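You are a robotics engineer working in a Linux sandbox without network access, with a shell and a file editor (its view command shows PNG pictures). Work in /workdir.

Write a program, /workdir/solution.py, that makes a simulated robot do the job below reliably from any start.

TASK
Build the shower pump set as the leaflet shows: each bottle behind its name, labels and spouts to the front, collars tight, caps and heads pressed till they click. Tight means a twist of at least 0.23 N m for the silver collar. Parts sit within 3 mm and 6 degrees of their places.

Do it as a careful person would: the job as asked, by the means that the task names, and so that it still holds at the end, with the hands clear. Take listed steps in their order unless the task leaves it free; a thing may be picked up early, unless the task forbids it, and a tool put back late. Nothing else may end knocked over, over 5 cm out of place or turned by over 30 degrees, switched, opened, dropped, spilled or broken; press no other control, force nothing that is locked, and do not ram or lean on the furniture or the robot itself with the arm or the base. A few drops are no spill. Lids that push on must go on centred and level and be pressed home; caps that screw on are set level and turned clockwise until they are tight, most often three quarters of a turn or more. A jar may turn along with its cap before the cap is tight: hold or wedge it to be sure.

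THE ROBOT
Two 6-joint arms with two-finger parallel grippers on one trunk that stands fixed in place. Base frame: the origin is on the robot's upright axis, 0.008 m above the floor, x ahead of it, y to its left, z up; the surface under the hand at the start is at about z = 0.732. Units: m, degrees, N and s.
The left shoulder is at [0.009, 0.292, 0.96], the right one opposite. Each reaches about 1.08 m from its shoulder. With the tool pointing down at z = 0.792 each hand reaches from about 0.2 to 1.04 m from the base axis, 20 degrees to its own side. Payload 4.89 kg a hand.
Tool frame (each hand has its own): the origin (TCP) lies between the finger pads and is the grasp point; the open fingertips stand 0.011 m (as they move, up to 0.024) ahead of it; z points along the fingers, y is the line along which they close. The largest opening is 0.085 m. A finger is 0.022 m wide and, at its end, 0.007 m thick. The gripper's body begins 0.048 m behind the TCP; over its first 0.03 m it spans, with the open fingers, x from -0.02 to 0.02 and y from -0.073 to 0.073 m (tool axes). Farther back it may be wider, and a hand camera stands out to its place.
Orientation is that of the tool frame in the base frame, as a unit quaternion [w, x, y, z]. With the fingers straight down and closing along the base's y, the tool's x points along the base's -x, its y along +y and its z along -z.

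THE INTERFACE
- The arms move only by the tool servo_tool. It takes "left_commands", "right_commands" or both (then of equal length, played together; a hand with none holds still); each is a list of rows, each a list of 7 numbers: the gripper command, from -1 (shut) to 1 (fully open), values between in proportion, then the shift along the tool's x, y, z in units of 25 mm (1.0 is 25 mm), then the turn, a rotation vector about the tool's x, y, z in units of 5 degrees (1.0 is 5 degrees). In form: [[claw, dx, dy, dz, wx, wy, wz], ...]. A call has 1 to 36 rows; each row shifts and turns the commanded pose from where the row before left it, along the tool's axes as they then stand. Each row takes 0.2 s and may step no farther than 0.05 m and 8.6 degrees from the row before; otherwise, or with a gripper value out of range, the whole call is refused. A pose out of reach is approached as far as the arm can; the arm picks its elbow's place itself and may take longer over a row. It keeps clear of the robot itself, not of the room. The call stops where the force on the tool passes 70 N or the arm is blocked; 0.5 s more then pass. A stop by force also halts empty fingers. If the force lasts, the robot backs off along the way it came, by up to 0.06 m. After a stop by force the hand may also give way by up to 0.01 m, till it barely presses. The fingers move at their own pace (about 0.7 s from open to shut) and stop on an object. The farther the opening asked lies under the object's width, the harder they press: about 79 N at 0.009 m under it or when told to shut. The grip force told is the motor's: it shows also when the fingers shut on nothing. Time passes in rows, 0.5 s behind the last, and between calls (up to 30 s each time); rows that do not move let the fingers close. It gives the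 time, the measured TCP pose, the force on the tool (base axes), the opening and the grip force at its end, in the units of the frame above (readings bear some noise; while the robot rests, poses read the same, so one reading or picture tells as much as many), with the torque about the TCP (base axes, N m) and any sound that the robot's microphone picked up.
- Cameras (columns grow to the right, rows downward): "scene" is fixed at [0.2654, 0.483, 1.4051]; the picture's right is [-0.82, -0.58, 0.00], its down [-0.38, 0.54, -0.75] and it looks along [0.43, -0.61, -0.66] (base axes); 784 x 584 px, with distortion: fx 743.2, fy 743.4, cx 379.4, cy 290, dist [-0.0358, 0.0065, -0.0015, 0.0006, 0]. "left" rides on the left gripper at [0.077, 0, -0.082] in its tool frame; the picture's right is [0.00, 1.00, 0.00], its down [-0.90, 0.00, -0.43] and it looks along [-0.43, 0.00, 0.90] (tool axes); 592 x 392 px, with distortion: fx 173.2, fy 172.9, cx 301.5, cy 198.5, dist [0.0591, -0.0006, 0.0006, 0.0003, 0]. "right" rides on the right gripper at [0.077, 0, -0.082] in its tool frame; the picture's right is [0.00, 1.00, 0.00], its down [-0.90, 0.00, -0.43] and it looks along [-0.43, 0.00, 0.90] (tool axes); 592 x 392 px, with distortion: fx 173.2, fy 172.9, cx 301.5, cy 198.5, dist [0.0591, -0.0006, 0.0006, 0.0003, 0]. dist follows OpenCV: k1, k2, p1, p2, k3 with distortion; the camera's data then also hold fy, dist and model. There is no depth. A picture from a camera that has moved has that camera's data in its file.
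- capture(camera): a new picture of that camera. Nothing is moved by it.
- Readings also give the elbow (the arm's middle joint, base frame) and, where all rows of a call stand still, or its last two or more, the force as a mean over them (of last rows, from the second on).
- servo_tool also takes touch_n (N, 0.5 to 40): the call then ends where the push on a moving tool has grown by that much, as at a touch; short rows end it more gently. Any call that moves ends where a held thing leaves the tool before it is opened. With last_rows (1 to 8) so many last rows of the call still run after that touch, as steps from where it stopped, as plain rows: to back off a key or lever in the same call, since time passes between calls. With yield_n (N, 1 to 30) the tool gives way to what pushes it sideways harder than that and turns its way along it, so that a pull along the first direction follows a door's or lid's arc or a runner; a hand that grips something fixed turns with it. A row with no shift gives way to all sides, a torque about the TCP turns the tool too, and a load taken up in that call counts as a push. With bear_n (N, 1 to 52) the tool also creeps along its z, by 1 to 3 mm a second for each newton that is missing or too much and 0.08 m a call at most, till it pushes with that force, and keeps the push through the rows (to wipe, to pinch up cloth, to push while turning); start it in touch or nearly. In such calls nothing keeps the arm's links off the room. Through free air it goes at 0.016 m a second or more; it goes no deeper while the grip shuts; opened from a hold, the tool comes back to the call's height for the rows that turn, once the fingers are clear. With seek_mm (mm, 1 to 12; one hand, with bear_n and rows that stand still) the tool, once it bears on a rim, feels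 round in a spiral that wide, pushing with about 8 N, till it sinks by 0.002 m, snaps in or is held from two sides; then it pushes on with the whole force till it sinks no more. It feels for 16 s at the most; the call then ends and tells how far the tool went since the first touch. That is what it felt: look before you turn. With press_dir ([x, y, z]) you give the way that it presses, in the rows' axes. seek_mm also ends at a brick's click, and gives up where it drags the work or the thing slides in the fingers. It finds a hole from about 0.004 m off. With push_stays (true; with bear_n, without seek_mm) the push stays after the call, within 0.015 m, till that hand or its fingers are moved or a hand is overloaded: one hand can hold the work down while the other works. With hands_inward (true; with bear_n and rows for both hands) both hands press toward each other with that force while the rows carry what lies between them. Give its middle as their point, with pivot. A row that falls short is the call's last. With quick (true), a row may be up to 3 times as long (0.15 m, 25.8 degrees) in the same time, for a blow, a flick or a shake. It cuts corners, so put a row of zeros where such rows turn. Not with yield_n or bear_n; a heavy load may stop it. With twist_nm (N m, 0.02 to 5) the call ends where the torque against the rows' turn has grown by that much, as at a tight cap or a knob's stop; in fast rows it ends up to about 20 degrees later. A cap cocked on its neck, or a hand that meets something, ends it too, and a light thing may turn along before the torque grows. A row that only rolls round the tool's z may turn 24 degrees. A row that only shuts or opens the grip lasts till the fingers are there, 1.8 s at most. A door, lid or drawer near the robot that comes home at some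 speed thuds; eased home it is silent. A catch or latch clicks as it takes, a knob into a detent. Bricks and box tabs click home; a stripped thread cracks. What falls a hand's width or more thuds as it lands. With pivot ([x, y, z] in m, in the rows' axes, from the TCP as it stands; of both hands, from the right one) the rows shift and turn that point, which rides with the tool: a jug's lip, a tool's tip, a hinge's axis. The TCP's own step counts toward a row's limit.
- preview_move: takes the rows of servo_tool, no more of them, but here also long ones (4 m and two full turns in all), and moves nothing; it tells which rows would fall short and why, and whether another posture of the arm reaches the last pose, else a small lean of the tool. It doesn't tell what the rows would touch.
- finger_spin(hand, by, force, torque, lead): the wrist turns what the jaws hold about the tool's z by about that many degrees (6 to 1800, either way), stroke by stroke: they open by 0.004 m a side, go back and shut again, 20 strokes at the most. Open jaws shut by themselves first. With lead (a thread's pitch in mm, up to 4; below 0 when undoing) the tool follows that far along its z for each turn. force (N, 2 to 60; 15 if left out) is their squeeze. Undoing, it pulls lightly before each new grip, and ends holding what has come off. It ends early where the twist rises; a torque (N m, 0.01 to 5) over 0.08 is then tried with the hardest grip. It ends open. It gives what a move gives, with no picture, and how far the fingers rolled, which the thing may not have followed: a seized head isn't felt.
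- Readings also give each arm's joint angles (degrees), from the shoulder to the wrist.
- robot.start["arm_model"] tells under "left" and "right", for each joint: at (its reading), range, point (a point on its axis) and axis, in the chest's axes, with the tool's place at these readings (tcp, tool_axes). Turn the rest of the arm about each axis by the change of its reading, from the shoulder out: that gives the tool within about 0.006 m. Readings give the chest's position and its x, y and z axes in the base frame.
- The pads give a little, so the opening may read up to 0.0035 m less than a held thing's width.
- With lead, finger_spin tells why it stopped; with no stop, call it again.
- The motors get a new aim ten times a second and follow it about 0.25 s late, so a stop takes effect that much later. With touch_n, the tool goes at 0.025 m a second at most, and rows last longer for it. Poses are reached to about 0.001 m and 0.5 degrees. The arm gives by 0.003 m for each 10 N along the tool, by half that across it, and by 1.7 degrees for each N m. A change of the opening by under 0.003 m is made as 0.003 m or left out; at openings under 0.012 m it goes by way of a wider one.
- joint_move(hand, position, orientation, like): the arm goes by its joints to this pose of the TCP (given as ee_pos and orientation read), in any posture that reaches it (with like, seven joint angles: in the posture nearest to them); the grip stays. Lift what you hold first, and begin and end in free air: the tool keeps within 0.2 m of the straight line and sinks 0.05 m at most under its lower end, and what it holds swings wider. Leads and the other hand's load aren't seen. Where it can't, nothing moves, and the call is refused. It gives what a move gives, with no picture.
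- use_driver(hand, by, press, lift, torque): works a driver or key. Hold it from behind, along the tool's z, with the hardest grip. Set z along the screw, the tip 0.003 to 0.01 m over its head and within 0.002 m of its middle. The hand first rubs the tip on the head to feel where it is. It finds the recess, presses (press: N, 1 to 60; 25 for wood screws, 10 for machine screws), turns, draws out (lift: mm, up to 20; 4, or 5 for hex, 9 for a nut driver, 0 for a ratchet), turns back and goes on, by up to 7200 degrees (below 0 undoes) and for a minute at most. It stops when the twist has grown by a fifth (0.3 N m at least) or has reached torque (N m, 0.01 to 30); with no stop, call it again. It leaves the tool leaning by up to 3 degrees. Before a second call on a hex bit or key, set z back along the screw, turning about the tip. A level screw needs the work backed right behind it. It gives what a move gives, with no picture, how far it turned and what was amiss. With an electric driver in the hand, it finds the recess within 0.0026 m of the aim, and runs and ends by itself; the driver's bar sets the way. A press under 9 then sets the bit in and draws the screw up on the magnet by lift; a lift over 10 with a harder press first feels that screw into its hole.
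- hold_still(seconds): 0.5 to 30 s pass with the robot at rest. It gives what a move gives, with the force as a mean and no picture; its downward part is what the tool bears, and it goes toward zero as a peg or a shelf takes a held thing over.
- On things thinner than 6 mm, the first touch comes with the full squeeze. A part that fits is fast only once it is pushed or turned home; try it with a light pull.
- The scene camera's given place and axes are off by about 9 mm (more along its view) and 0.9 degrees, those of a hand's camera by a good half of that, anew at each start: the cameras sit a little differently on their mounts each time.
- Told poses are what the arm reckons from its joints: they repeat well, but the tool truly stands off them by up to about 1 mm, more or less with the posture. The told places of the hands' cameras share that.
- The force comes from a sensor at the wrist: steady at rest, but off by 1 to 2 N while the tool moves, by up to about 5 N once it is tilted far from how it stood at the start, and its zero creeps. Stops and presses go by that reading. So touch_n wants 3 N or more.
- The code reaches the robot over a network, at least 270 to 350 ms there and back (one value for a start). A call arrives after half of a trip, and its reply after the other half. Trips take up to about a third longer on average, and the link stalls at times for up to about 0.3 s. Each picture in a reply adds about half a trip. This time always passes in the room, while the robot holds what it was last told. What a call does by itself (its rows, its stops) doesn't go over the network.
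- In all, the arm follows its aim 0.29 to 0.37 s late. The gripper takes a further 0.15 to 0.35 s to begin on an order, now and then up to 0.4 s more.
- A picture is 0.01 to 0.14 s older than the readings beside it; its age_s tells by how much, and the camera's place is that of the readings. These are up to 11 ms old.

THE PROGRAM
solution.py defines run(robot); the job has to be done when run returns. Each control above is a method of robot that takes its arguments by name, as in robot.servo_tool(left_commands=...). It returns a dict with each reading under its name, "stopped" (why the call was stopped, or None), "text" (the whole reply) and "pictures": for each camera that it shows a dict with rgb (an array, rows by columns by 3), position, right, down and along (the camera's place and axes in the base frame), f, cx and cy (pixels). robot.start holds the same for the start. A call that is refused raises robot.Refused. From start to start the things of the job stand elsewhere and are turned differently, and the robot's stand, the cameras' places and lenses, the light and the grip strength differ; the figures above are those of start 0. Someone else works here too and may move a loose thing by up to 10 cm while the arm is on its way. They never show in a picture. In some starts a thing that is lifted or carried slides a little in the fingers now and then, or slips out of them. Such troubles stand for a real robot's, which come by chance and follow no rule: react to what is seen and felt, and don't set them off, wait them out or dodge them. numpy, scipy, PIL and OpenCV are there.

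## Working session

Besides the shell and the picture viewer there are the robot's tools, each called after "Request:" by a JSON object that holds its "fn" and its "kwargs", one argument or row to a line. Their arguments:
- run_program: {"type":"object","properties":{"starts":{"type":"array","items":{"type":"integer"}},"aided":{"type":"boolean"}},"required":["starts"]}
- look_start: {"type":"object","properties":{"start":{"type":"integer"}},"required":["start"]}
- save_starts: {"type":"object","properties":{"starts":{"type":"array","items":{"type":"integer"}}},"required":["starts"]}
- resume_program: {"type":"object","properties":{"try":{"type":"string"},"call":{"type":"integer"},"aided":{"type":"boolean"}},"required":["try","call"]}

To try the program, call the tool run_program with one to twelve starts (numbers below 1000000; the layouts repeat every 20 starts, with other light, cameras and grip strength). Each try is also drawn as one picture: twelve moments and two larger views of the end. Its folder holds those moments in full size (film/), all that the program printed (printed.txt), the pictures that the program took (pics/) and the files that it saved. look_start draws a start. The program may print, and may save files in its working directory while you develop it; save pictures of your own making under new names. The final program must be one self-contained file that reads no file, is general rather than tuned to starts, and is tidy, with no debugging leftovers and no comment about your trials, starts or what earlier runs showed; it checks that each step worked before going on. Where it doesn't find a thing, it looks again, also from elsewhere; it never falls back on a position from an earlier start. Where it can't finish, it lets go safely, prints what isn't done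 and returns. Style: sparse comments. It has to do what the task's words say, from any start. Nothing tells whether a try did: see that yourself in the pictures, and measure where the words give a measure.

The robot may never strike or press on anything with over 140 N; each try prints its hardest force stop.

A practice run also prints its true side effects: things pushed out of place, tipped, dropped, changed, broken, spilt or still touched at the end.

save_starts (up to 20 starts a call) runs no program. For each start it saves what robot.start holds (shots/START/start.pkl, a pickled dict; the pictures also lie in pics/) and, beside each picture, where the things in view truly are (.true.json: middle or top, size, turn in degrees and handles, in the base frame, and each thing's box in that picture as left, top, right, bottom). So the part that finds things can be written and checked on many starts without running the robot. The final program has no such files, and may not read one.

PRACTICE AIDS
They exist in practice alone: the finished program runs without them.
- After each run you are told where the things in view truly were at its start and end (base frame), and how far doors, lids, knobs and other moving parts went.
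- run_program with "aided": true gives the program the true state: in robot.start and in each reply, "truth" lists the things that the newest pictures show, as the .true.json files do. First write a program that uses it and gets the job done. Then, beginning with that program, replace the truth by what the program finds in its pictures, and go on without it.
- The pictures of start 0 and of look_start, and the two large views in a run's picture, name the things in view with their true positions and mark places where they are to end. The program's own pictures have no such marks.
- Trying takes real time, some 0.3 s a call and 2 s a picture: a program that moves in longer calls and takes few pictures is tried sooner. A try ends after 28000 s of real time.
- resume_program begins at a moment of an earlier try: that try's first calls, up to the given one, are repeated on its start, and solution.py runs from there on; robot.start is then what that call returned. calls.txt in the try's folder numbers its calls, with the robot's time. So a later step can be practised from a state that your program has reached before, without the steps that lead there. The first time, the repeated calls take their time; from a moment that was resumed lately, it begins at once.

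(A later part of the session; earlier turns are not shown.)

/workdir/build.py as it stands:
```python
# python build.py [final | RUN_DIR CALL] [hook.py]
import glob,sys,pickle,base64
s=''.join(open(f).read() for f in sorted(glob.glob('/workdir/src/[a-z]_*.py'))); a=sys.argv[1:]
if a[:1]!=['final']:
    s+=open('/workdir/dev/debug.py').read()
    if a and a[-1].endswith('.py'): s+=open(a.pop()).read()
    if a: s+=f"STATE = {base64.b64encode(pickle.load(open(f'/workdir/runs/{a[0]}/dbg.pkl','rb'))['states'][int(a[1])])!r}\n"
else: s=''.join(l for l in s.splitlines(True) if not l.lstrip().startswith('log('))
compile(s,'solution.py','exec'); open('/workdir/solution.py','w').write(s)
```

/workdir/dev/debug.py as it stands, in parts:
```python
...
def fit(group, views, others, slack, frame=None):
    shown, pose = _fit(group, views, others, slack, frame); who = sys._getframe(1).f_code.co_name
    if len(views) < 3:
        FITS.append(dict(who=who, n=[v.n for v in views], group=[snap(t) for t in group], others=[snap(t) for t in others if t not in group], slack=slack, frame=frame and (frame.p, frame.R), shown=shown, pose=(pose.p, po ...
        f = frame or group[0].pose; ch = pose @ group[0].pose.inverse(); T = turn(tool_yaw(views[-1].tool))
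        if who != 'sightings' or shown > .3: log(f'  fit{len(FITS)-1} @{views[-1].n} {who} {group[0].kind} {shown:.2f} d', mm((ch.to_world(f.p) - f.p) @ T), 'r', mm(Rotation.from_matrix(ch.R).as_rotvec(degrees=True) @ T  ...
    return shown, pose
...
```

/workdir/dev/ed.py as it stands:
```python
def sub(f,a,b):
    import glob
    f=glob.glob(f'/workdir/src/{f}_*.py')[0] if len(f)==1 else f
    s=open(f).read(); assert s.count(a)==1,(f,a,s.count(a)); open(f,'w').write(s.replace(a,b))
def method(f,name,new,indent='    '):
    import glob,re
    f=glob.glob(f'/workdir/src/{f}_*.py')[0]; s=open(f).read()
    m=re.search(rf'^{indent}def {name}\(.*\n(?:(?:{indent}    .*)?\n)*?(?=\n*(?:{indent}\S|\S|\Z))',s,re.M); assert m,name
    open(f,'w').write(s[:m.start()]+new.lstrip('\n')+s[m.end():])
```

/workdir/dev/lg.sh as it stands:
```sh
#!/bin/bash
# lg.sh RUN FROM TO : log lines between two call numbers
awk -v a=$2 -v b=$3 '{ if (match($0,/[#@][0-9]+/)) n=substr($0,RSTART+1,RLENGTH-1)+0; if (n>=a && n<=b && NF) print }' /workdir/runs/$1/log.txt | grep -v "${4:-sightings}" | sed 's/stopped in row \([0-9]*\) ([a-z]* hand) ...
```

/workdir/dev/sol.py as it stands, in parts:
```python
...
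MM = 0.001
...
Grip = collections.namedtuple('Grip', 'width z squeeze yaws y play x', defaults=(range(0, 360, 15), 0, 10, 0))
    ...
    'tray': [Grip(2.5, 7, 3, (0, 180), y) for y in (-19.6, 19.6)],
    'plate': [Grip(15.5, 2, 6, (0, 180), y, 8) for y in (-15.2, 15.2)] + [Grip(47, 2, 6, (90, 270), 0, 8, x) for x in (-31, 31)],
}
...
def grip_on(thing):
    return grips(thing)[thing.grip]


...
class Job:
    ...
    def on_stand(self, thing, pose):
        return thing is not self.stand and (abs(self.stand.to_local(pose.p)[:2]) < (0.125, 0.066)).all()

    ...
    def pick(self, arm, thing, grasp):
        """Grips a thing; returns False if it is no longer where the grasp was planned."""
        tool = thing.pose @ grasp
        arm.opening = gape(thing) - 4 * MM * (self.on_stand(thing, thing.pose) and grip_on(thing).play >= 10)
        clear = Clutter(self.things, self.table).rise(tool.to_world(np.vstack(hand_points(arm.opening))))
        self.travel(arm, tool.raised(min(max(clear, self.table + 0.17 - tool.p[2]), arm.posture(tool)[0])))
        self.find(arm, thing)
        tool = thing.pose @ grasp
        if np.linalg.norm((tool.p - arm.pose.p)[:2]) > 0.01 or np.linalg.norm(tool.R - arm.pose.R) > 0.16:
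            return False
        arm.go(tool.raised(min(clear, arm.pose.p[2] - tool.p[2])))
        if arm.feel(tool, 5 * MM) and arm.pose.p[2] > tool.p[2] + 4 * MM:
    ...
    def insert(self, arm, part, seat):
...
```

View /workdir/pics/m.png

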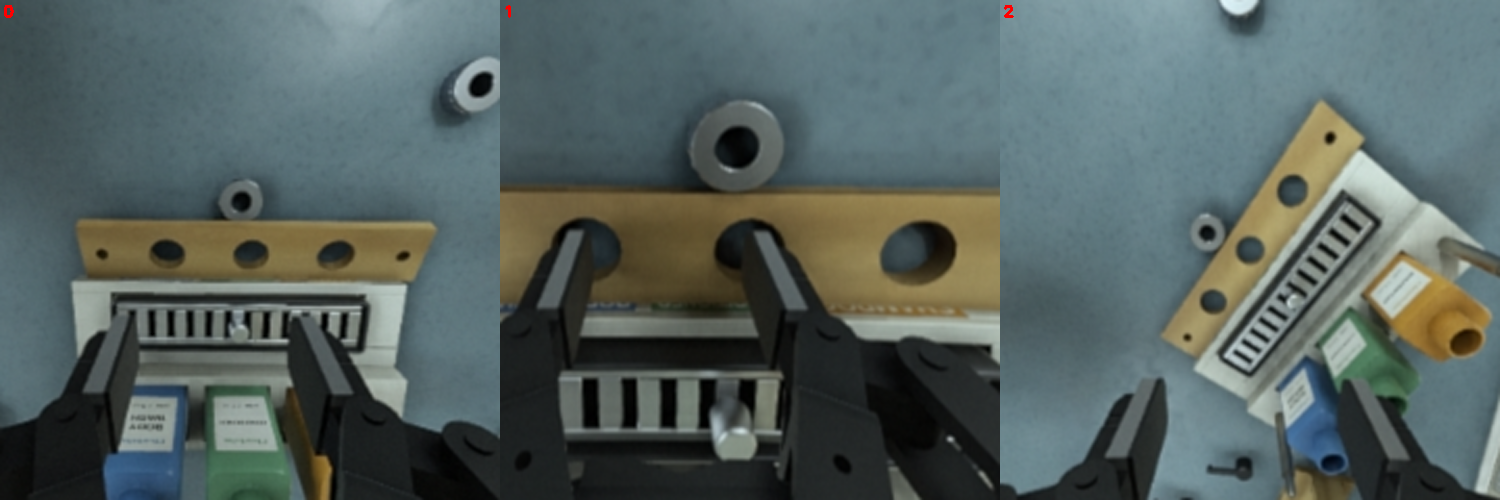

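```bash
cd /workdir && sed -i 's/    if len(views) < 3:$/    if 0 < len(views) < 3:/' dev/debug.py && cat > dev/h_one.py <<'E'
def HOOK(job):
    job.steps[1:] = []; job.straighten = lambda *_: None
E
python build.py 028_start137 167 dev/h_one.py
```

```text
(no output)
```

Request:
{"fn": "resume_program", "kwargs": {
  "try": "028_start137",
  "call": 167
}}

```text
start 137: the program ran to its end; ended at 699 s after 75 calls; force stops 0; side effects: none; picture: runs/030_start137/film.png
truly, at the start (base frame, m): pump stand middle [0.724, -0.068, 0.811], turned -100.0 degrees; black drip tray middle [0.452, -0.178, 0.755], turned -105.0 degrees; drip grate middle [0.584, -0.12, 0.758], turned -87.0 degrees; shampoo refill bottle middle [0.74, 0.327, 0.806], turned 110.0 degrees; white pump middle [0.758, -0.261, 0.833], turned -96.0 degrees; conditioner refill bottle middle [0.789, 0.131, 0.806], turned -118.0 degrees; white pump middle [0.753, -0.304, 0.833], turned -96.0 degrees; body wash refill bottle middle [0.71, 0.182, 0.806], turned -84.0 degrees; white pump middle [0.749, -0.347, 0.833], turned -96.0 degrees; bamboo top plate middle [0.483, 0.113, 0.751], turned -110.0 degrees; silver collar middle [0.592, 0.024, 0.754], turned -86.0 degrees; black pump head middle [0.647, -0.24, 0.756], turned -87.0 degrees; silver collar middle [0.582, 0.184, 0.754], turned -81.0 degrees; black pump head middle [0.589, -0.313, 0.756], turned -107.0 degrees; silver collar middle [0.662, 0.239, 0.754], turned -84.0 degrees; black pump head middle [0.66, -0.376, 0.756], turned 131.0 degrees
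truly, at the end (base frame, m): pump stand middle [0.695, -0.025, 0.811], turned -115.0 degrees; black drip tray middle [0.665, -0.011, 0.768], turned -115.0 degrees; drip grate middle [0.665, -0.011, 0.775], turned 65.0 degrees; shampoo refill bottle middle [0.75, 0.015, 0.819], turned -115.0 degrees; white pump middle [0.758, -0.261, 0.833], turned -96.0 degrees; conditioner refill bottle middle [0.725, -0.038, 0.819], turned -114.0 degrees; white pump middle [0.753, -0.304, 0.833], turned -96.0 degrees; body wash refill bottle middle [0.7, -0.093, 0.819], turned -115.0 degrees; white pump middle [0.749, -0.347, 0.833], turned -96.0 degrees; bamboo top plate middle [0.621, 0.019, 0.751], turned -115.0 degrees; silver collar middle [0.583, 0.027, 0.754], turned -86.0 degrees; black pump head middle [0.647, -0.24, 0.756], turned -87.0 degrees; silver collar middle [0.582, 0.184, 0.754], turned -81.0 degrees; black pump head middle [0.589, -0.313, 0.756], turned -107.0 degrees; silver collar middle [0.662, 0.239, 0.754], turned -84.0 degrees; black pump head middle [0.66, -0.376, 0.756], turned 131.0 degrees
@8 ('plate', 0) Trying again: the plate was not gripped.
@30 ('plate', 0) Trying again: the plate was not gripped.
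@53 ('plate', 0) Trying again: the plate was not gripped.
@74 ('plate', 0) Stopped: the plate was not gripped. Not fitted: plate 1
```

```bash
cd /workdir && bash dev/lg.sh 030_start137 14 54 | grep -v travel; cat src/b_vision.py | head -c 28000
```

```text
fit7 @20 track collar 0.23 d -4.1 4.1 0.0 r 0.0 0.0 -0.0
fit8 @20 track collar 0.61 d 2.9 8.9 0.0 r 0.0 0.0 -0.0
LOCATE plate 0.72 at [621.  19. 746.] best 0.72 tilt 0 at [621.  19. 746.] views [10, 12, 14, 16, 18, 20]
== install @20 plate 0
relocate @20 plate 621.4 19.2 746.2 y65 t0
pick @20 right plate 621.4 19.2 746.2 y65 t0 [-29.7 0.0 23.4 y90 t180]
#21 t486 l park n26 g60 -> 378.1 618.6 1082.2 y0.2 F 0.8 0.1 -0.5 T -0.02 gap 60.0/0  
fit13 @24 track plate 0.78 d 1.4 -0.5 -0.0 r -0.0 0.0 0.0
#25 t505 r go n20 g53 -> 609.7 -8.7 804.2 y-24.8 F -0.6 -0.1 0.2 T 0.01 gap 53.2/0  
#26 t507 r feel n7 g53 -> 610.2 -8.7 770.0 y-24.8 F -0.7 -0.4 0.3 T 0.0 gap 53.2/0  
fit14 @27 track plate 0.89 d -0.5 -0.3 -0.0 r 0.0 0.0 -0.2
#28 t510 r grip n1 g39 -> 610.3 -8.8 770.1 y-24.8 F -0.7 -0.7 0.4 T -0.01 gap 39.2/0  
#29 t511 r grip n1 g36 -> 610.3 -8.8 770.1 y-24.8 F -0.5 -0.6 0.4 T 0.0 gap 36.4/0  
#30 t513 r grip n1 g53 -> 610.3 -8.8 770.1 y-24.8 F -0.8 -0.5 0.2 T -0.01 gap 53.2/0  
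TROUBLE ('plate', 0) the plate was not gripped
locate @30 plate 621.9 18.1 746.2 y65 t0
#31 t521 r park n32 g53 -> 383.5 -619.8 1083.0 y0.3 F -0.7 0.2 0.8 T -0.01 gap 53.2/0  
LOCATE plate 0.66 at [621.  19. 746.] best 0.66 tilt 0 at [621.  19. 746.] views [33, 35, 37, 39, 41, 43]
== install @43 plate 0
relocate @43 plate 621.3 19.2 746.2 y65 t0
pick @43 right plate 621.3 19.2 746.2 y65 t0 [-29.7 2.3 25.0 y-90 t170]
#44 t584 l park n26 g60 -> 380.7 620.3 1080.3 y0.0 F 0.2 -0.8 -0.6 T -0.02 gap 60.0/0  
fit15 @47 track plate 0.91 d 0.2 0.4 0.0 r 0.0 -0.0 -0.1
#48 t601 r go n16 g53 -> 607.0 -6.9 814.4 y155.1 F -1.0 0.0 1.2 T 0.0 gap 53.2/0  
#49 t604 r feel n9 g53 -> 606.0 -7.8 771.1 y155.7 F -0.9 -0.6 1.4 T 0.02 gap 53.2/0  
fit16 @50 track plate 0.93 d 0.1 0.1 0.0 r -0.0 0.0 0.1
#51 t606 r grip n1 g39 -> 606.1 -7.7 771.2 y155.7 F -0.6 -0.8 1.0 T 0.02 gap 39.2/1  
#52 t608 r grip n1 g36 -> 606.1 -7.7 771.2 y155.7 F -0.5 -0.8 1.3 T 0.02 gap 36.4/0  
#53 t609 r grip n1 g53 -> 606.1 -7.7 771.2 y155.7 F -0.5 -0.8 1.3 T 0.03 gap 53.2/0  
TROUBLE ('plate', 0) the plate was not gripped
locate @53 plate 620.9 18.8 746.2 y65 t0
#54 t618 r park n36 g53 -> 376.8 -617.6 1082.3 y0.0 F -0.5 0.0 1.3 T -0.02 gap 53.2/0  


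def fingertip(gap):
    """How far the fingertips stand ahead of the TCP."""
    return -0.03315 + np.sqrt(0.05715 ** 2 - (gap / 2 - 0.0058) ** 2)


def hand_boxes(gap):
    """The hand as boxes (x0, x1, y0, y1, z0, z1) in tool axes, each mirrored in y."""
    pad, tip = gap / 2 / MM, fingertip(gap) / MM
    elbow = 62 + pad / 4
    boxes = [(-11.5, 11.5, pad, pad + 7.5, tip - 38, tip), (-7.5, 7.5, pad + 7, pad + 14, tip - 38, tip - 6),
             (-16, 16, pad - 2, pad + 24, -48, tip - 38), (-19.5, 19.5, pad - 8, pad + 13, -55, tip - 42),
             (-11, 11, 0, 44, -107, -48), (-14, 14, 20, (pad + 28 + elbow) / 2, -60, tip - 54),
             (-14, 14, 20, elbow + 1, -97, -52), (-19.5, 19.5, 0, 44, -107, -48), (-39, 39, 0, 39, -200, -107),
             (-57, -30, 0, 25, -125, -86), (39, 105, 0, 15, -130, -78), (-65, 65, 0, 65, -300, -182)]
    return np.array(boxes) * MM


# Seeing

class View:
    """A hand camera's picture. `mount` corrects the told camera pose and is shared by that camera's views."""

    def __init__(self, picture, mount, tool, gap):
        self.rgb, self.mount, self.tool, self.gap = np.asarray(picture['rgb']), mount, tool, gap
        u, _, vt = np.linalg.svd(np.array([picture['right'], picture['down'], picture['along']]).T)
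        self.told = Pose(picture['position'], u @ vt)
        self.focal = np.array([picture['f'], picture.get('fy', picture['f'])])
        self.centre = np.array([picture['cx'], picture['cy']]) - 0.5
        self.dist = np.array(picture.get('dist', np.zeros(5)), float)

    @property
    def camera(self):
        return self.told.nudged(self.mount)

    def project(self, points):
        q = self.camera.to_local(points)
        depth = np.maximum(q[..., 2], 1e-4)
        x, y = q[..., 0] / depth, q[..., 1] / depth
        r2 = x * x + y * y
        k1, k2, p1, p2, k3 = self.dist
        grow = r2 * (k1 + r2 * (k2 + r2 * k3))
        bend = np.stack([x * grow + 2 * p1 * x * y + p2 * (r2 + 2 * x * x),
                         y * grow + 2 * p2 * x * y + p1 * (r2 + 2 * y * y)], -1)
        return (np.stack([x, y], -1) + bend * (r2 < 7)[..., None]) * self.focal + self.centre

    def open_area(self):
        """1 where the hand doesn't block the picture."""
        mask = np.zeros(self.rgb.shape[:2], np.uint8)
        mask[2:-2, 2:-2] = 1
        for box, side in itertools.product(hand_boxes(self.gap)[:7], (1, -1)):
            inner = box[2] and max(box[2], min(self.gap / 2, 13 * MM))
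            corners = np.array(list(itertools.product(box[0:2], (inner * side, box[3] * side), box[4:6])))
            pixels = np.clip(self.project(self.tool.to_world(corners)), -3000, 3000)
            cv2.fillConvexPoly(mask, cv2.convexHull(pixels.round().astype(np.int32)), 0)
        return cv2.erode(mask, np.ones((5, 5), np.uint8)).astype(np.float32)

    def slopes(self):
        smooth = cv2.GaussianBlur(self.rgb.astype(np.float32), (0, 0), 0.6)
        return [cv2.Scharr(smooth, -1, dx, 1 - dx, scale=1 / 32) for dx in (1, 0)]


def sample(image, pixels):
    return cv2.remap(image, pixels.astype(np.float32), None, cv2.INTER_LINEAR)


class Match:
    """Edge points of a model in one view, and the picture's edges along each point's normal."""
    OFFSETS = np.arange(-12, 12.1, 0.5)

    def __init__(self, view, points, steps):
        self.points, self.pull, self.weight = points, np.zeros((0, 3)), np.zeros(0)
        self.peaks, self.trust, self.hits = np.zeros((0, 5)), np.zeros((0, 5)), np.zeros(0)
        if not len(points):
            return
        pixels = view.project(points)
        rates = np.stack([view.project(points + 1e-5 * axis) - pixels for axis in np.eye(3)], 1) / 1e-5
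        along = np.einsum('nk,nkj->nj', steps, rates)
        normal = unit(along[:, ::-1] * [1, -1])
        self.pull = np.einsum('nkj,nj->nk', rates, normal)
        self.weight = np.minimum(np.linalg.norm(along, axis=1) / 4, 1)
        spots = pixels[:, None] + self.OFFSETS[:, None] * normal[:, None]
        gx, gy = (sum(sample(slope, spots + k * along[:, None]) for k in (-0.35, 0, 0.35)) / 3 for slope in view.slopes)
        nx, ny = normal.T[:, :, None, None]
        across, aside = np.linalg.norm(gx * nx + gy * ny, axis=2), np.linalg.norm(gx * ny - gy * nx, axis=2)
        before, here, after = across[:, :-2], across[:, 1:-1], across[:, 2:]
        strength = np.maximum(here - 1.5 * aside[:, 1:-1], 0) * (here > before) * (here >= after)
        place = self.OFFSETS[1:-1] + 0.25 * np.clip((after - before) / np.maximum(2 * here - before - after, 1e-6), -1, 1)
        best = np.argsort(-strength, axis=1)[:, :5]
        self.peaks, strength = np.take_along_axis(place, best, 1), np.take_along_axis(strength, best, 1)
        clear = strength ** 2 / (strength ** 2 + 25)
        self.trust = clear * np.sqrt(strength / (strength[:, :1] + 1e-6))
        rival = np.minimum(*((strength * (side * self.peaks < 1.5)).max(1, keepdims=True) for side in (1, -1)))
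        standing = clear * np.sqrt(np.minimum(strength / (rival + 1e-6), 1))
        self.hits = self.weight * (standing * np.exp(-0.5 * self.peaks ** 2)).max(1)

    def rates(self, frame):
        """Pixels moved along each normal for each unit of a twist in that frame."""
        return np.c_[self.pull @ frame.R, np.cross(self.points - frame.p, self.pull) @ frame.R]


def visible(points, thing, view, others):
    shown, eye = sample(view.open_area, view.project(points)[None])[0] > 0.99, view.camera.p
    for other in others:
        if shown.any() and (thing.kind, other.kind) != ('grate', 'tray'):
            shown[shown] = ~other.hides(points[shown], eye, -0.3 * MM if other is thing else MM)
    return shown


def match(thing, view, others):
    points, steps = thing.edges(view.camera.p)
    shown = visible(points, thing, view, {thing, *others})
    return Match(view, points[shown], steps[shown])


def clarity(matches):
    """The share of the edge points that lie on edges."""
    return sum(m.hits.sum() for m in matches) / max(sum(m.weight.sum() for m in matches), 10)


def settle(matches, rates, so_far, search):
    """The step, in units of the prior's spread, that best lays the edge points on edges."""
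    peaks, trust, weight = (np.concatenate([getattr(m, key) for m in matches]) for key in ('peaks', 'trust', 'weight'))

    def closeness(step, blur):
        return trust * np.exp(-0.5 * ((peaks - (rates @ step)[:, None]) / blur) ** 2)

    def merit(step, blur):
        return weight @ closeness(step, blur).max(1) - (0.3 + 0.01 * weight.sum()) * ((so_far + step) ** 2).sum()

    def descend(step):
        for blur in (2, 1.6, 1.3, 1, 0.8, 0.7, 0.6, 0.6)[0 if search else 3:]:
            share = closeness(step, blur)
            share *= (weight / (share.sum(1) + 0.1))[:, None]
            step = np.linalg.solve(rates.T * share.sum(1) @ rates + 0.5 * np.eye(len(step)),
                                   rates.T @ (share * peaks).sum(1) - 0.5 * so_far)
        return step

    guesses = np.random.default_rng(0).normal(size=(search, len(so_far)))
    starts = [0 * so_far] + sorted(guesses, key=lambda step: -merit(step, 1.5))[:4]
    return max(map(descend, starts), key=lambda step: merit(step, 0.8))


def spread(x=0.0, y=0.0, z=0.0, roll=0.0, pitch=0.0, yaw=0.0):
    return np.r_[np.array([x, y, z]) * MM, np.radians([roll, pitch, yaw])]


def fit(group, views, others, slack, frame=None):
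    """Lays a rigid group onto its edges in the views; returns their clarity and the first thing's pose."""
    others, group = [thing for thing in others if thing not in group], [copy.copy(thing) for thing in group]
    frame, total = frame or group[0].pose, np.zeros(6)
    for search in (200, 0):
        matches = [match(thing, view, others + group) for thing in group for view in views]
        if sum(m.weight.sum() for m in matches) < 3:
            return 0.0, group[0].pose
        step = settle(matches, np.vstack([m.rates(frame) for m in matches]) * slack, total, search)
        total += step
        place(group, frame.nudged(step * slack) @ frame.inverse() @ group[0].pose)
        frame = frame.nudged(step * slack)
    return clarity(matches), group[0].pose


HAND_OUTLINE = MM * np.array([
    [(4, 42.6, 11.1), (-8, 42.6, 10.9)], [(-10.9, 42.5, 6), (-11.1, 42.5, -22)],
    [(6.5, 66.1, -32.6), (6.5, 61.9, -31)], [(12.2, 73.1, -40.7), (12.1, 71.4, -55.1)],
    [(9.7, 14, -48), (9.7, 8.3, -48)], [(9.7, 6, -48.5), (9.7, 1.2, -49.8)]])


def fit_mount(views, slack):
    """Corrects a camera's mount until the open hand's outline lies where its pictures show it."""
    view = copy.copy(views[0])
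    vars(view).pop('slopes', None)
    told = [v.tool.inverse() @ v.told for v in views]
    view.told = Pose(np.mean([t.p for t in told], 0), Rotation.from_matrix([t.R for t in told]).mean().as_matrix())
    view.rgb = np.mean([v.rgb for v in views], 0)
    lines = np.r_[HAND_OUTLINE, HAND_OUTLINE * [1, -1, 1]]
    points = np.linspace(lines[:, 0], lines[:, 1], 10).reshape(-1, 3)
    steps = np.tile((lines[:, 1] - lines[:, 0]) / 10, (10, 1))
    if not view.mount.any():
        slope = np.hypot(*view.slopes).sum(2) / (view.rgb.sum(2) + 60)
        shifts = np.mgrid[-21:22:1.75, -21:22:1.75, -35:36:1.75].reshape(3, -1).T * MM
        pixels = view.project(points - (shifts @ view.told.R.T)[:, None])
        by_side = np.sqrt(sample(cv2.GaussianBlur(slope, (0, 0), 2), pixels)).reshape(len(shifts), 10, 2, -1).mean(1)
        view.mount[:3] = shifts[(by_side.min(1) @ (2, 2, 1, 1, 0.5, 0.5)).argmax()]
    total = np.zeros(6)
    for search in (1, 0, 0):
        found = Match(view, points, steps)
        found.weight[:] = 10
        step = settle([found], -found.rates(view.camera) * slack, total, search)
        total += step
        view.mount += step * slack


def calibrate(things, views, table):
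    """Fits the things, their common size, the table's height and the camera mounts together; returns that height."""
    mounts = list({id(view.mount): view.mount for view in views}.values())
    slack = np.array([spread(5, 5, yaw=5)] * len(things) + [spread(0.05, 0.05, 0.05, 0.3, 0.3, 0.3)] * len(mounts))
    slack = np.r_[slack.ravel(), 0.03, 0.005]
    for search in (1, 0, 0):
        matches, rates = [], []
        for view, thing in itertools.product(views, things):
            found = match(thing, view, things)
            own, camera = found.rates(thing.pose), -found.rates(view.camera)
            growth = (found.pull * (found.points - [*thing.pose.p[:2], table])).sum(1)
            rates.append(np.column_stack([own * (t is thing) for t in things] + [camera * (m is view.mount) for m in mounts]
                                         + [growth, found.pull[:, 2]]))
            matches.append(found)
        *twists, growth, rise = settle(matches, np.vstack(rates) * slack, 0 * slack, search) * slack
        twists = np.reshape(twists, (-1, 6))
        for thing, twist in zip(things, twists):
            thing.pose = thing.pose.nudged(twist).raised(rise + growth * (thing.pose.p[2] - table))
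            thing.scale *= 1 + growth
        for mount, twist in zip(mounts, twists[len(things):]):
            mount += twist
        table += rise
    return table


class Overhead:
    """The edges of several views laid onto level planes over an area (x0, x1, y0, y1)."""
    STEP = 2 * MM

    def __init__(self, views, area):
        self.views, self.origin, self.levels = views, np.array(area[::2]), {}
        self.size = [fft.next_fast_len(int(np.ptp(span) / self.STEP)) for span in (area[:2], area[2:])]
        self.xy = self.origin + np.dstack(np.indices(self.size)) * self.STEP

    def pictures(self, z):
        coarse = cv2.resize(np.dstack([self.xy, np.full(self.size, z)]), [n // 3 for n in self.size[::-1]])
        for view in self.views:
            sight = view.camera.p - coarse
            detail = sight[..., 2] ** 2 / np.linalg.norm(sight, axis=2) ** 4
            maps = cv2.resize(np.dstack([view.project(coarse), detail]).astype(np.float32), self.size[::-1])
            yield sample(view.rgb, maps[..., :2]).astype(np.float32), sample(view.open_area, maps[..., :2]) * maps[..., 2]

    def edges(self, z):
        """Edge strength, with twice the edge normal's angle as its phase."""
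        total, weights = 0, 0.3
        for flat, weight in self.pictures(z):
            gx, gy = (cv2.Sobel(flat, -1, dy, 1 - dy, scale=1 / 8) for dy in (0, 1))
            edge = ((gx + 1j * gy) ** 2).sum(2)
            total, weights = total + weight * edge / (abs(edge) + 60), weights + weight
        return total / weights

    def spectrum(self, z):
        key = round(z / (2 * MM))
        if key not in self.levels:
            self.levels[key] = fft.fft2(ndimage.gaussian_filter(self.edges(key * 2 * MM), 0.7))
        return self.levels[key]

    def search(self, thing, count):
        """The best places and turns for a thing that keeps its height and its lean."""
        points, steps = thing.edges(thing.pose.p + 100 * UP)
        flat = (points[:, :2] - thing.pose.p[:2]) @ [1, 1j] / self.STEP
        along = steps[:, :2] @ [1, 1j]
        share = abs(along) / abs(along).sum()
        level = np.round((points[:, 2].max() - points[:, 2]) / (8 * MM))
        groups = [level == k for k in set(level) if share[level == k].sum() > 0.12]
        period = SYMMETRY[thing.kind] if thing.pose.tilt % 180 < 1 else 360
        best, best_yaw = np.full(self.size, -1.0), np.zeros(self.size)
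        for yaw in np.arange(0, period + 0.1, min(120 / abs(flat).max(), 8)):
            spin, total = np.exp(1j * np.radians(yaw)), 0
            for group in groups:
                template, spots = np.zeros(self.size, np.complex64), np.round(flat[group] * spin)
                np.add.at(template, (spots.real.astype(int), spots.imag.astype(int)),
                          -share[group] * np.exp(2j * np.angle(along[group] * spin)))
                total = total + self.spectrum(points[group, 2].mean()) * fft.fft2(template).conj()
            score = fft.ifft2(total).real
            best_yaw[score > best] = yaw
            best = np.maximum(best, score)
        peaks = best == ndimage.maximum_filter(best, 9)
        return [(score, Pose([*xy, thing.pose.p[2]], turn(yaw) @ thing.pose.R)) for score, xy, yaw in
                ranked(zip(best[peaks], self.xy[peaks], best_yaw[peaks]))[:count]]


def sightings(group, overhead, others, count, possible=lambda thing: True):
    """Likely poses of a group that keeps its height and lean, best first, each with its clarity."""
    group, found = [copy.copy(thing) for thing in group], []
    top = [thing for thing in group if thing is group[0] or SYMMETRY[thing.kind] == 180][-1]
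    offsets = [Pose(R=turn(yaw)) @ top.pose.inverse() @ group[0].pose for yaw in ([0] if top is group[0] else [0, 180])]
    for (score, pose), offset in itertools.product(overhead.search(top, 400), offsets):
        place(group, pose @ offset)
        if len(found) < count * len(offsets) and possible(group[0]) and not any(group[0].overlaps(other) for other in others):
            shown, pose = fit(group, overhead.views, others, spread(2, 2, yaw=3), Pose(pose.p))
            found.append((shown + score, shown, pose))
    return [entry[1:] for entry in ranked(found)]


def unexplained(view, things, covers):
    """A copy of a view in which the edges of these things are blocked."""
    view, area = copy.copy(view), view.open_area.copy()
    for thing in things:
        points, steps = thing.edges(view.camera.p)
        ends = (points[:, None] + steps[:, None] * [[-0.5], [0.5]])[visible(points, thing, view, things + covers)]
        cv2.polylines(area, (view.project(ends) * 16).astype(np.int32), False, 0, 2, shift=4)
    view.open_area = area
    return view


def evidence(group, views, others, doubt):
    """The clarity, averaged over directions, of edges that nothing else accounts for; the rest count as missing by `doubt`."""
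    def moment(matches, key):
        ways, amounts = unit(np.vstack([m.pull[:, :2] for m in matches])), np.concatenate([getattr(m, key) for m in matches])
        return ways.T * amounts @ ways

    near = [other for other in others if np.linalg.norm(other.middle - group[0].middle) < 0.3]
    own = [match(thing, view, near + group) for view in (unexplained(v, near, group) for v in views) for thing in group]
    whole = [match(thing, view, group) for view in views for thing in group]
    expected = (1 - doubt) * moment(own, 'weight') + doubt * moment(whole, 'weight') + np.eye(2)
    return np.trace(np.linalg.solve(expected, moment(own, 'hits'))) / 2


def landings(group, views, others, levels, area, perches):
    """Where a group may have come to lie, in any of its ways, best first, each with its evidence."""
    group, overhead = [copy.copy(thing) for thing in group], Overhead([unexplained(view, others, []) for view in views], area)
    thing, clutter, found = group[0], Clutter(others, levels[0]), []

    def coloured(twin):
        tint = 0.35 if twin.corners[:, 2].min() > levels[0] + 0.06 else 0.13
        return alike(colour_of(twin, views, others), twin.colour, tint)

    def possible(twin):
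        return clutter.depths(cloud([twin]))[0] > -6 * MM and coloured(twin)

    def weighed(pose, doubt):
        place(group, pose)
        return evidence(group, views, others, doubt) * coloured(thing), pose, doubt

    def loosened(score, pose, doubt):
        place(group, pose)
        for _ in range(3):
            place(group, fit(group, views, others, spread(2, 2, 3, 4, 4, 2), Pose(thing.middle))[1])
        return ranked([(score, pose), (weighed(thing.pose, doubt)[0] - 0.08, thing.pose)])[0]

    for z, R in itertools.product(levels, [turn(0)] * (thing.kind != 'pump') + RESTS.get(thing.kind, [])):
        place(group, thing.resting(thing.pose.p, R, z))
        found += [weighed(pose, 0.4) for _, pose in sightings(group, overhead, others, 4 if z == levels[0] else 2, possible)]
    perched = []
    for pose in perches:
        place(group, pose)
        perched.append(weighed(fit(group, views, others, spread(1, 1, yaw=4 * thing.shows_turn))[1], 0.05))
    return ranked(loosened(*entry) for entry in ranked(found)[:6] + ranked(perched)[:3])


def straight_edge(views, area, z, scales):
    """The longest clear edge in an area, as a pose that faces the robot and a scale."""
    overhead = Overhead(views, area)
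    (_, pose), scale = max(((overhead.search(Thing('edge', Pose(z * UP), scale), 1)[0], scale) for scale in scales),
                           key=lambda entry: entry[0][0] * entry[1] ** 0.6)
    return Pose(pose.p, turn(pose.yaw % 180 - 180)), scale


def hue(colour):
    return colour - colour.mean()


def warmth(colour):
    return colour[0] - colour[2]


def alike(colour, known, tint=0.13):
    return colour is not None and -0.45 < (colour - known).mean() < 0.6 and (
        np.linalg.norm(hue(colour - known)) < tint + 0.3 * np.linalg.norm(hue(known)))


def colours_at(points, view):
    return np.log(sample(view.rgb, view.project(points)[None])[0] + 5.0)


def colour_of(thing, views, others):
    """A thing's log colour, or None if no view shows it."""
    points, seen = thing.to_world(thing.shape.core), []
    for view in views:
        seen.extend(colours_at(points, view)[visible(points, thing, view, set(others) - {thing})])
    return np.median(seen, axis=0) if seen else None


def hues(thing, patch, view, others):
    """The hue of a patch on a thing, in a list that is empty if the view doesn't show it."""
    inner = patch.mean(0) + (patch - patch.mean(0)) * 0.7
    points = thing.to_world(MM * np.linspace(np.linspace(*inner[:2], 7), np.linspace(*inner[:1:-1], 7), 5).reshape(-1, 3))
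    outward = thing.pose.R @ unit(np.cross(patch[1] - patch[0], patch[2] - patch[1]))
    if unit(view.camera.p - points.mean(0)) @ outward < 0.25:
        return []
    shown = visible(points, thing, view, others)
    return [hue(np.median(colours_at(points, view)[shown], axis=0))] if shown.mean() > 0.4 else []


def note_patches(things, view):
    """Keeps how warm the hue of each name on the stand is, and how pale each side of a bottle."""
    for thing in things:
        if thing.kind == 'stand':
            for slot, tag in enumerate(NAME_TAGS):
                thing.patches[slot] += map(warmth, hues(thing, tag, view, things))
        if thing.kind == 'bottle' and not thing.lost:
            for yaw in QUARTERS:
                for label, body in zip(*(hues(thing, patch @ turn(yaw), view, things) for patch in (LABEL, ABOVE_LABEL))):
                    if alike(body, hue(thing.colour)):
                        thing.patches[yaw].append(1 - label @ body / (body @ body))


def forget_label(thing):
    if thing.kind == 'bottle':
        thing.patches = collections.defaultdict(list)


def label_turn(bottle):
    """The turn that brings the label to the front: the palest side, or one not yet seen if none is pale."""
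    return max(QUARTERS, key=lambda yaw: np.median(bottle.patches[yaw] or 0.4))
```

```bash
cd /workdir && cat > /tmp/e.py <<'E'
import sys; sys.path.insert(0,'dev')
from ed import *
sub('d',"[Grip(15.5, 2, 6, (0, 180), y, 8) for y in (-15.2, 15.2)] + [Grip(47, 2, 6, (90, 270), 0, 8, x) for x in (-31, 31)]","[Grip(9.7, 2, 6, (0, 180), y, 16) for y in (-18.1, 18.1)] + [Grip(35.4, 2, 6, (90, 270), 0, 18, x) for x in (-31, 31)]")
sub('e',"4 * MM * (self.on_stand(thing, thing.pose) and grip_on(thing).play >= 10)","4 * MM * self.on_stand(thing, thing.pose)")
E
python /tmp/e.py && python build.py 028_start137 167 dev/h_one.py
```

```text
(no output)
```

Request:
{"fn": "resume_program", "kwargs": {
  "try": "028_start137",
  "call": 167
}}

```text
start 137: the program ran to its end; ended at 574 s after 52 calls; force stops 0; side effects: none; picture: runs/031_start137/film.png
truly, at the start (base frame, m): pump stand middle [0.724, -0.068, 0.811], turned -100.0 degrees; black drip tray middle [0.452, -0.178, 0.755], turned -105.0 degrees; drip grate middle [0.584, -0.12, 0.758], turned -87.0 degrees; shampoo refill bottle middle [0.74, 0.327, 0.806], turned 110.0 degrees; white pump middle [0.758, -0.261, 0.833], turned -96.0 degrees; conditioner refill bottle middle [0.789, 0.131, 0.806], turned -118.0 degrees; white pump middle [0.753, -0.304, 0.833], turned -96.0 degrees; body wash refill bottle middle [0.71, 0.182, 0.806], turned -84.0 degrees; white pump middle [0.749, -0.347, 0.833], turned -96.0 degrees; bamboo top plate middle [0.483, 0.113, 0.751], turned -110.0 degrees; silver collar middle [0.592, 0.024, 0.754], turned -86.0 degrees; black pump head middle [0.647, -0.24, 0.756], turned -87.0 degrees; silver collar middle [0.582, 0.184, 0.754], turned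 -81.0 degrees; black pump head middle [0.589, -0.313, 0.756], turned -107.0 degrees; silver collar middle [0.662, 0.239, 0.754], turned -84.0 degrees; black pump head middle [0.66, -0.376, 0.756], turned 131.0 degrees
truly, at the end (base frame, m): pump stand middle [0.695, -0.025, 0.811], turned -115.0 degrees; black drip tray middle [0.665, -0.011, 0.768], turned -115.0 degrees; drip grate middle [0.665, -0.011, 0.775], turned 65.0 degrees; shampoo refill bottle middle [0.75, 0.015, 0.819], turned -115.0 degrees; white pump middle [0.758, -0.261, 0.833], turned -96.0 degrees; conditioner refill bottle middle [0.725, -0.038, 0.819], turned -114.0 degrees; white pump middle [0.753, -0.304, 0.833], turned -96.0 degrees; body wash refill bottle middle [0.7, -0.093, 0.819], turned -115.0 degrees; white pump middle [0.749, -0.347, 0.833], turned -96.0 degrees; bamboo top plate middle [0.725, -0.039, 0.86], turned -115.0 degrees; silver collar middle [0.582, 0.028, 0.754], turned -86.0 degrees; black pump head middle [0.647, -0.24, 0.756], turned -87.0 degrees; silver collar middle [0.582, 0.184, 0.754], turned -81.0 degrees; black pump head middle [0.589, -0.313, 0.756], turned -107.0 degrees; silver collar middle [0.662, 0.239, 0.754], turned -84.0 degrees; black pump head middle [0.66, -0.376, 0.756], turned 131.0 degrees
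@8 ('plate', 0) Trying again: the plate was not gripped.
```

```bash
cd /workdir && grep -E "grip n1|STOP" runs/031_start137/log.txt | cut -c1-130; python build.py 028_start146 113
```

```text
   #6 t425 l grip n1 g28 -> 610.7 -9.6 782.3 y-24.4 F 0.6 -0.3 0.6 T 0.0 gap 28.1/0  
   #7 t427 l grip n1 g25 -> 610.7 -9.6 782.2 y-24.4 F 0.4 -0.8 0.5 T -0.02 gap 24.8/0  
   #8 t428 l grip n1 g52 -> 610.7 -9.6 782.2 y-24.4 F 0.2 -0.7 0.5 T -0.01 gap 52.0/0  
   #28 t509 r grip n1 g28 -> 610.6 -8.6 771.9 y-24.8 F -0.9 -1.0 1.6 T 0.02 gap 33.2/45  
   #34 t521 r grip n1 g50 -> 458.3 217.3 771.5 y-24.5 F -0.7 0.3 1.0 T -0.01 gap 50.0/0  
   #43 t550 l grip n1 g38 -> 468.6 246.2 769.7 y65.6 F 0.3 -0.5 -0.4 T 0.01 gap 44.0/54  
   #49 t564 l grip n1 g52 -> 725.2 -37.5 878.7 y65.2 F 0.8 -0.2 0.1 T 0.02 gap 52.8/0  
```

Request:
{"fn": "resume_program", "kwargs": {
  "try": "028_start146",
  "call": 113
}}

```text
start 146: the program ran to its end; ended at 1608 s after 479 calls; force stops 0; side effects: none; picture: runs/032_start146/film.png
truly, at the start (base frame, m): pump stand middle [0.796, -0.121, 0.82], turned 179.0 degrees; black drip tray middle [0.591, -0.103, 0.759], turned 101.0 degrees; drip grate middle [0.59, -0.319, 0.762], turned -63.0 degrees; shampoo refill bottle middle [0.886, 0.315, 0.814], turned -56.0 degrees; white pump middle [0.802, -0.298, 0.843], turned -98.0 degrees; conditioner refill bottle middle [0.906, 0.076, 0.814], turned -111.0 degrees; white pump middle [0.796, -0.345, 0.843], turned -98.0 degrees; body wash refill bottle middle [0.914, 0.19, 0.814], turned -79.0 degrees; white pump middle [0.789, -0.391, 0.843], turned -98.0 degrees; bamboo top plate middle [0.616, 0.222, 0.755], turned -106.0 degrees; silver collar middle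 [0.817, 0.001, 0.758], turned 155.0 degrees; black pump head middle [0.733, -0.226, 0.76], turned -97.0 degrees; silver collar middle [0.722, 0.186, 0.758], turned -107.0 degrees; black pump head middle [0.708, -0.289, 0.76], turned -94.0 degrees; silver collar middle [0.784, 0.157, 0.758], turned 154.0 degrees; black pump head middle [0.704, -0.345, 0.76], turned -94.0 degrees
truly, at the end (base frame, m): pump stand middle [0.62, -0.054, 0.82], turned 179.0 degrees; black drip tray middle [0.621, -0.016, 0.773], turned -1.0 degrees; drip grate middle [0.621, -0.017, 0.781], turned -1.0 degrees; shampoo refill bottle middle [0.684, -0.09, 0.829], turned 178.0 degrees; white pump middle [0.684, -0.09, 0.856], turned 89.0 degrees; conditioner refill bottle middle [0.619, -0.089, 0.829], turned 179.0 degrees; white pump middle [0.619, -0.088, 0.856], turned 94.0 degrees; body wash refill bottle middle [0.555, -0.087, 0.829], turned 178.0 degrees; white pump middle [0.555, -0.087, 0.856], turned 88.0 degrees; bamboo top plate middle [0.619, -0.089, 0.873], turned 179.0 degrees; silver collar middle [0.684, -0.09, 0.891], turned 128.0 degrees; black pump head middle [0.685, -0.072, 0.933], turned 179.0 degrees; silver collar middle [0.619, -0.089, 0.891], turned 74.0 degrees; black pump head middle [0.62, -0.07, 0.933], turned 179.0 degrees; silver collar middle [0.555, -0.087, 0.891], turned -28.0 degrees; black pump head middle [0.556, -0.069, 0.933], turned 179.0 degrees
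@7 ('bottle', 1) Trying again: the part slipped out.
@24 ('bottle', 1) Trying again: the hand met something on its way to the bottle.
```

```bash
cd /workdir; bash dev/lg.sh 032_start146 0 75 | grep -v "^fit.*\(track\|held_at\)" | cut -c1-135 | head -80
```

```text
== install @0 bottle 1
right @0 bottle 820.5 16.4 808.1 y-31 t108
pick @0 right bottle 820.5 16.4 808.1 y-31 t108 [0.3 11.3 68.8 y-92 t72]
#1 t308 r travel n35 g61 -> 785.4 -43.2 920.6 y-120.3 F -1.2 0.2 0.1 T 0.01 gap 60.5/0  
#3 t311 r go n8 g61 -> 785.5 -43.2 858.0 y-120.3 F -0.9 0.6 -0.6 T 0.01 gap 60.5/0  
#4 t315 r feel n13 g61 -> 785.7 -43.5 797.8 y-120.8 F -0.4 0.5 0.4 T 0.02 gap 60.5/0  
#6 t318 r grip n1 g44 -> 785.8 -43.5 797.8 y-120.8 F -0.5 0.6 0.3 T 0.01 gap 50.9/80  
set_down @6 right [424.9 -211.1 805.2 y14 t108]
#7 t322 r travel n36 g44 -> 869.4 -128.8 845.8 y-120.8 F -0.4 0.8 0.3 T -0.01 gap 44.5/0 STOP11 held thing left the tool; the comm 
TROUBLE ('bottle', 1) the part slipped out
locate @7 bottle 904.6 -70.1 856.2 y-31 t108
#8 t326 r travel n15 g60 -> 845.1 -131.6 990.1 y-80.1 F -0.8 0.5 0.8 T 0.0 gap 60.5/0  
#10 t331 r travel n17 g60 -> 845.7 -132.5 990.8 y0.0 F -0.8 0.6 -0.5 T -0.01 gap 60.5/0  
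#12 t336 r travel n16 g60 -> 845.8 -132.2 989.7 y80.0 F -0.4 1.2 0.1 T 0.01 gap 60.5/0  
#14 t358 r travel n35 g60 -> 843.9 -90.4 930.9 y-79.9 F 0.5 0.5 0.5 T 0.0 gap 60.5/0  
#16 t363 r travel n17 g60 -> 843.9 -90.0 930.5 y-0.2 F -0.2 0.7 -1.5 T -0.01 gap 60.5/0  
#18 t368 r travel n17 g60 -> 844.0 -90.0 929.4 y80.1 F -1.2 0.7 0.2 T -0.01 gap 60.5/0  
LOCATE bottle 0.71 at [877. -35. 775.] best 0.72 tilt 90 at [877. -35. 775.] views [9, 11, 13, 15, 17, 19]
== install @19 bottle 1
right @19 bottle 876.8 -34.8 774.8 y-31 t90
pick @19 right bottle 876.8 -34.8 774.8 y-31 t90 [-0.0 14.4 80.5 y90 t125]
#20 t390 r travel n35 g61 -> 835.7 -104.1 920.8 y-120.9 F 1.3 1.3 -0.5 T 0.03 gap 60.5/0  
#22 t394 r go n12 g61 -> 836.1 -104.6 849.4 y-120.9 F 1.0 1.2 -1.1 T 0.03 gap 60.5/0  
#23 t397 r feel n13 g61 -> 835.6 -104.5 821.7 y-120.9 F 1.3 1.2 -0.7 T 0.03 gap 60.5/0 STOP8 touch
#24 t398 r go n2 g61 -> 835.4 -104.7 847.9 y-120.3 F 1.1 1.2 -1.4 T 0.0 gap 60.5/0  
TROUBLE ('bottle', 1) the hand met something on its way to the bottle
locate @24 bottle 876.6 -35.5 774.8 y-31 t90
#25 t403 r travel n18 g60 -> 843.5 -90.7 990.5 y-80.0 F 0.2 0.6 0.0 T 0.0 gap 60.5/0  
#27 t408 r travel n18 g60 -> 844.2 -90.4 990.0 y-0.2 F -0.8 0.4 0.0 T 0.01 gap 60.5/0  
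#29 t413 r travel n17 g60 -> 843.9 -90.2 990.5 y80.0 F -0.6 0.5 -0.5 T 0.01 gap 60.5/0  
#31 t434 r travel n35 g60 -> 836.6 -152.6 930.6 y-80.0 F -0.8 1.3 -0.5 T 0.0 gap 60.5/0  
#33 t440 r travel n18 g60 -> 836.4 -152.9 930.1 y0.0 F -0.8 1.3 -0.5 T 0.01 gap 60.5/0  
#35 t444 r travel n17 g60 -> 836.6 -153.1 930.5 y79.9 F -0.3 0.4 -0.8 T -0.01 gap 60.5/0  
LOCATE bottle 0.76 at [869. -98. 775.] best 0.76 tilt 90 at [869. -98. 775.] views [26, 28, 30, 32, 34, 36]
== install @36 bottle 1
right @36 bottle 868.8 -97.9 774.8 y-30 t90
pick @36 right bottle 868.8 -97.9 774.8 y-30 t90 [0.0 11.8 72.5 y78 t90]
#37 t467 r travel n35 g61 -> 832.6 -160.7 919.9 y-119.7 F -0.2 0.5 -0.3 T 0.0 gap 60.5/0  
#39 t471 r go n11 g61 -> 832.4 -159.7 838.1 y-119.7 F -0.7 0.7 0.1 T 0.01 gap 60.5/0  
#40 t474 r feel n11 g61 -> 833.5 -160.3 786.2 y-119.7 F -0.6 0.6 -0.7 T 0.01 gap 60.5/0  
#42 t476 r grip n1 g44 -> 833.4 -160.3 786.5 y-119.7 F -0.9 0.7 0.5 T 0.0 gap 49.9/70  
set_down @42 right [472.2 -214.7 774.8 y-30 t90]
#43 t483 r travel n25 g44 -> 435.6 -275.9 805.5 y-119.7 F -1.1 0.6 -0.6 T 0.0 gap 49.9/69  
#45 t485 r go n2 g44 -> 436.3 -276.9 799.9 y-120.3 F -0.5 0.4 -1.0 T 0.0 gap 49.9/69  
#46 t486 r feel n2 g44 -> 436.2 -276.6 795.3 y-120.3 F -0.7 1.0 -1.2 T 0.01 gap 49.9/69  
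#47 t489 r feel n7 g44 -> 435.6 -278.0 786.3 y-120.4 F -0.8 0.8 -0.2 T 0.0 gap 49.9/69 STOP7 touch
release @47 right
#48 t490 r grip n1 g59 -> 435.6 -278.0 786.3 y-120.4 F -0.6 0.9 -0.2 T 0.0 gap 59.5/0  
#49 t492 r go n4 g59 -> 434.9 -277.9 838.5 y-120.4 F -1.0 0.0 0.1 T -0.02 gap 59.5/0  
locate @49 bottle 472.2 -214.7 774.8 y-30 t90
#50 t496 r travel n16 g60 -> 440.0 -270.5 989.7 y-80.4 F -0.8 0.5 0.0 T 0.0 gap 59.5/0  
#52 t502 r travel n17 g60 -> 439.9 -270.1 990.8 y0.2 F 0.2 0.8 -0.4 T 0.0 gap 59.5/0  
#54 t506 r travel n17 g60 -> 440.1 -269.9 989.7 y79.9 F -0.4 0.8 -0.3 T -0.01 gap 59.5/0  
#56 t522 r travel n35 g60 -> 440.2 -270.0 931.0 y-79.8 F -1.0 0.5 -0.4 T 0.0 gap 59.5/0  
#58 t528 r travel n18 g60 -> 439.5 -271.4 930.1 y-0.2 F -0.6 0.0 -0.1 T 0.0 gap 59.5/0  
#60 t533 r travel n17 g60 -> 439.5 -271.3 930.2 y80.0 F 0.2 0.5 0.2 T 0.01 gap 59.5/0  
LOCATE bottle 0.73 at [ 472. -216.  775.] best 0.73 tilt 90 at [ 472. -216.  775.] views [51, 53, 55, 57, 59, 61]
right @61 bottle 472.2 -215.8 774.8 y-31 t90
pick @61 left bottle 472.2 -215.8 774.8 y-31 t90 [0.0 14.4 80.5 y90 t125]
#62 t545 r park n21 g60 -> 380.6 -619.8 1081.4 y0.3 F -0.2 1.2 0.2 T -0.01 gap 59.5/0  
#63 t553 l travel n36 g61 -> 410.1 34.4 920.7 y-79.8 F -1.0 -0.5 0.3 T -0.02 gap 60.8/0  
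#64 t556 l travel n11 g61 -> 429.8 -285.4 921.6 y-120.4 F -0.8 -0.7 0.7 T 0.0 gap 60.8/0  
#66 t560 l go n12 g61 -> 432.3 -285.3 840.9 y-120.5 F -0.9 -1.2 1.3 T 0.02 gap 60.8/0  
#67 t563 l feel n11 g61 -> 431.6 -285.7 789.9 y-120.0 F -0.5 -1.0 1.7 T 0.05 gap 60.8/0  
#69 t566 l grip n1 g44 -> 431.5 -285.7 790.2 y-120.0 F -0.8 -1.1 2.0 T 0.04 gap 49.6/70  
set_down @69 left [440.0 -270.0 750.3 y14 t0]
#70 t572 l travel n28 g44 -> 436.1 -255.7 849.7 y-75.9 F -0.9 -2.3 -0.1 T 0.18 gap 49.6/70  
#72 t574 l go n2 g44 -> 436.5 -253.4 844.2 y-76.3 F -0.9 -2.2 -0.5 T 0.17 gap 49.6/70  
#73 t576 l feel n2 g44 -> 436.2 -253.5 837.6 y-76.4 F -0.8 -1.7 0.1 T 0.16 gap 49.6/70  
#74 t578 l feel n6 g44 -> 435.8 -254.2 831.9 y-75.9 F -0.8 -2.3 1.1 T 0.19 gap 49.6/69 STOP6 touch
release @74 left
#75 t579 l grip n1 g59 -> 435.8 -254.2 831.8 y-75.8 F -0.9 -2.1 1.0 T 0.19 gap 59.5/0  
```

```bash
cd /workdir && cat dev/h_slip.py; awk 'length>130' src/*.py | wc -l;  awk 'length>120' src/*.py | wc -l; cat dev/tries.py | head -30
```

```text
FIRSTS=(0,2,2,5,6,6,8,8,11,14); CHANCE=.4; SPAN=(3,42)
def HOOK(s):
    global JOB, RNG, FIRST
    JOB=s; RNG=np.random.default_rng(int(abs(sum(s.readings['left_ee_pos'])+sum(s.readings['right_ee_pos']))*1e5)+int(np.asarray(s.robot.start['pictures']['scene']['rgb']).sum() if s.robot.start.get('pictures',{}).get('scene') else 0)); FIRST=RNG.choice(FIRSTS); log('FIRST',FIRST)
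_servo=Arm.servo
def servo(a,rows,**lim):
    if not a.load: a.left=None
    elif getattr(a,'left',None) is None: a.left=int(RNG.integers(*SPAN)) if RNG.random()<CHANCE and 17-len(JOB.steps)>=FIRST else 10**6
    if a.load and sys._getframe(1).f_code.co_name in ('travel','go','feel'):
        if a.left<len(rows):
            k=a.left; keep=a.opening; a.opening=width(a.load[0])+.005; g=a.row()[0]; t=a.load[0]
            try: _servo(a,rows[:k]+[[g]+r[1:] for r in rows[k:k+3]],**lim)
            finally: log('DROP',t.kind,mm(t.pose.p),'rel',mm(JOB.stand.to_local(t.pose.p)))
            t.lost,a.load=True,[]
            raise Mishap('the part slipped out')
        a.left-=len(rows)
    return _servo(a,rows,**lim)
Arm.servo=servo
16
56
# insertion attempts per part
import sys,glob,re
for d in sorted(glob.glob(f'/workdir/runs/{sys.argv[1]}*')):
    out=[]
    for b in open(d+'/log.txt').read().split('\n insert ')[1:]:
        k=b.split()[2]; b=re.split(r'\n (?:release|tighten) |\nTROUBLE',b)[0]
        n=len(re.findall(r'sight stand',b))-1; out.append(k[:2]+str(n) if n!=1 else '.')
    print(d[-6:],' '.join(out))
```

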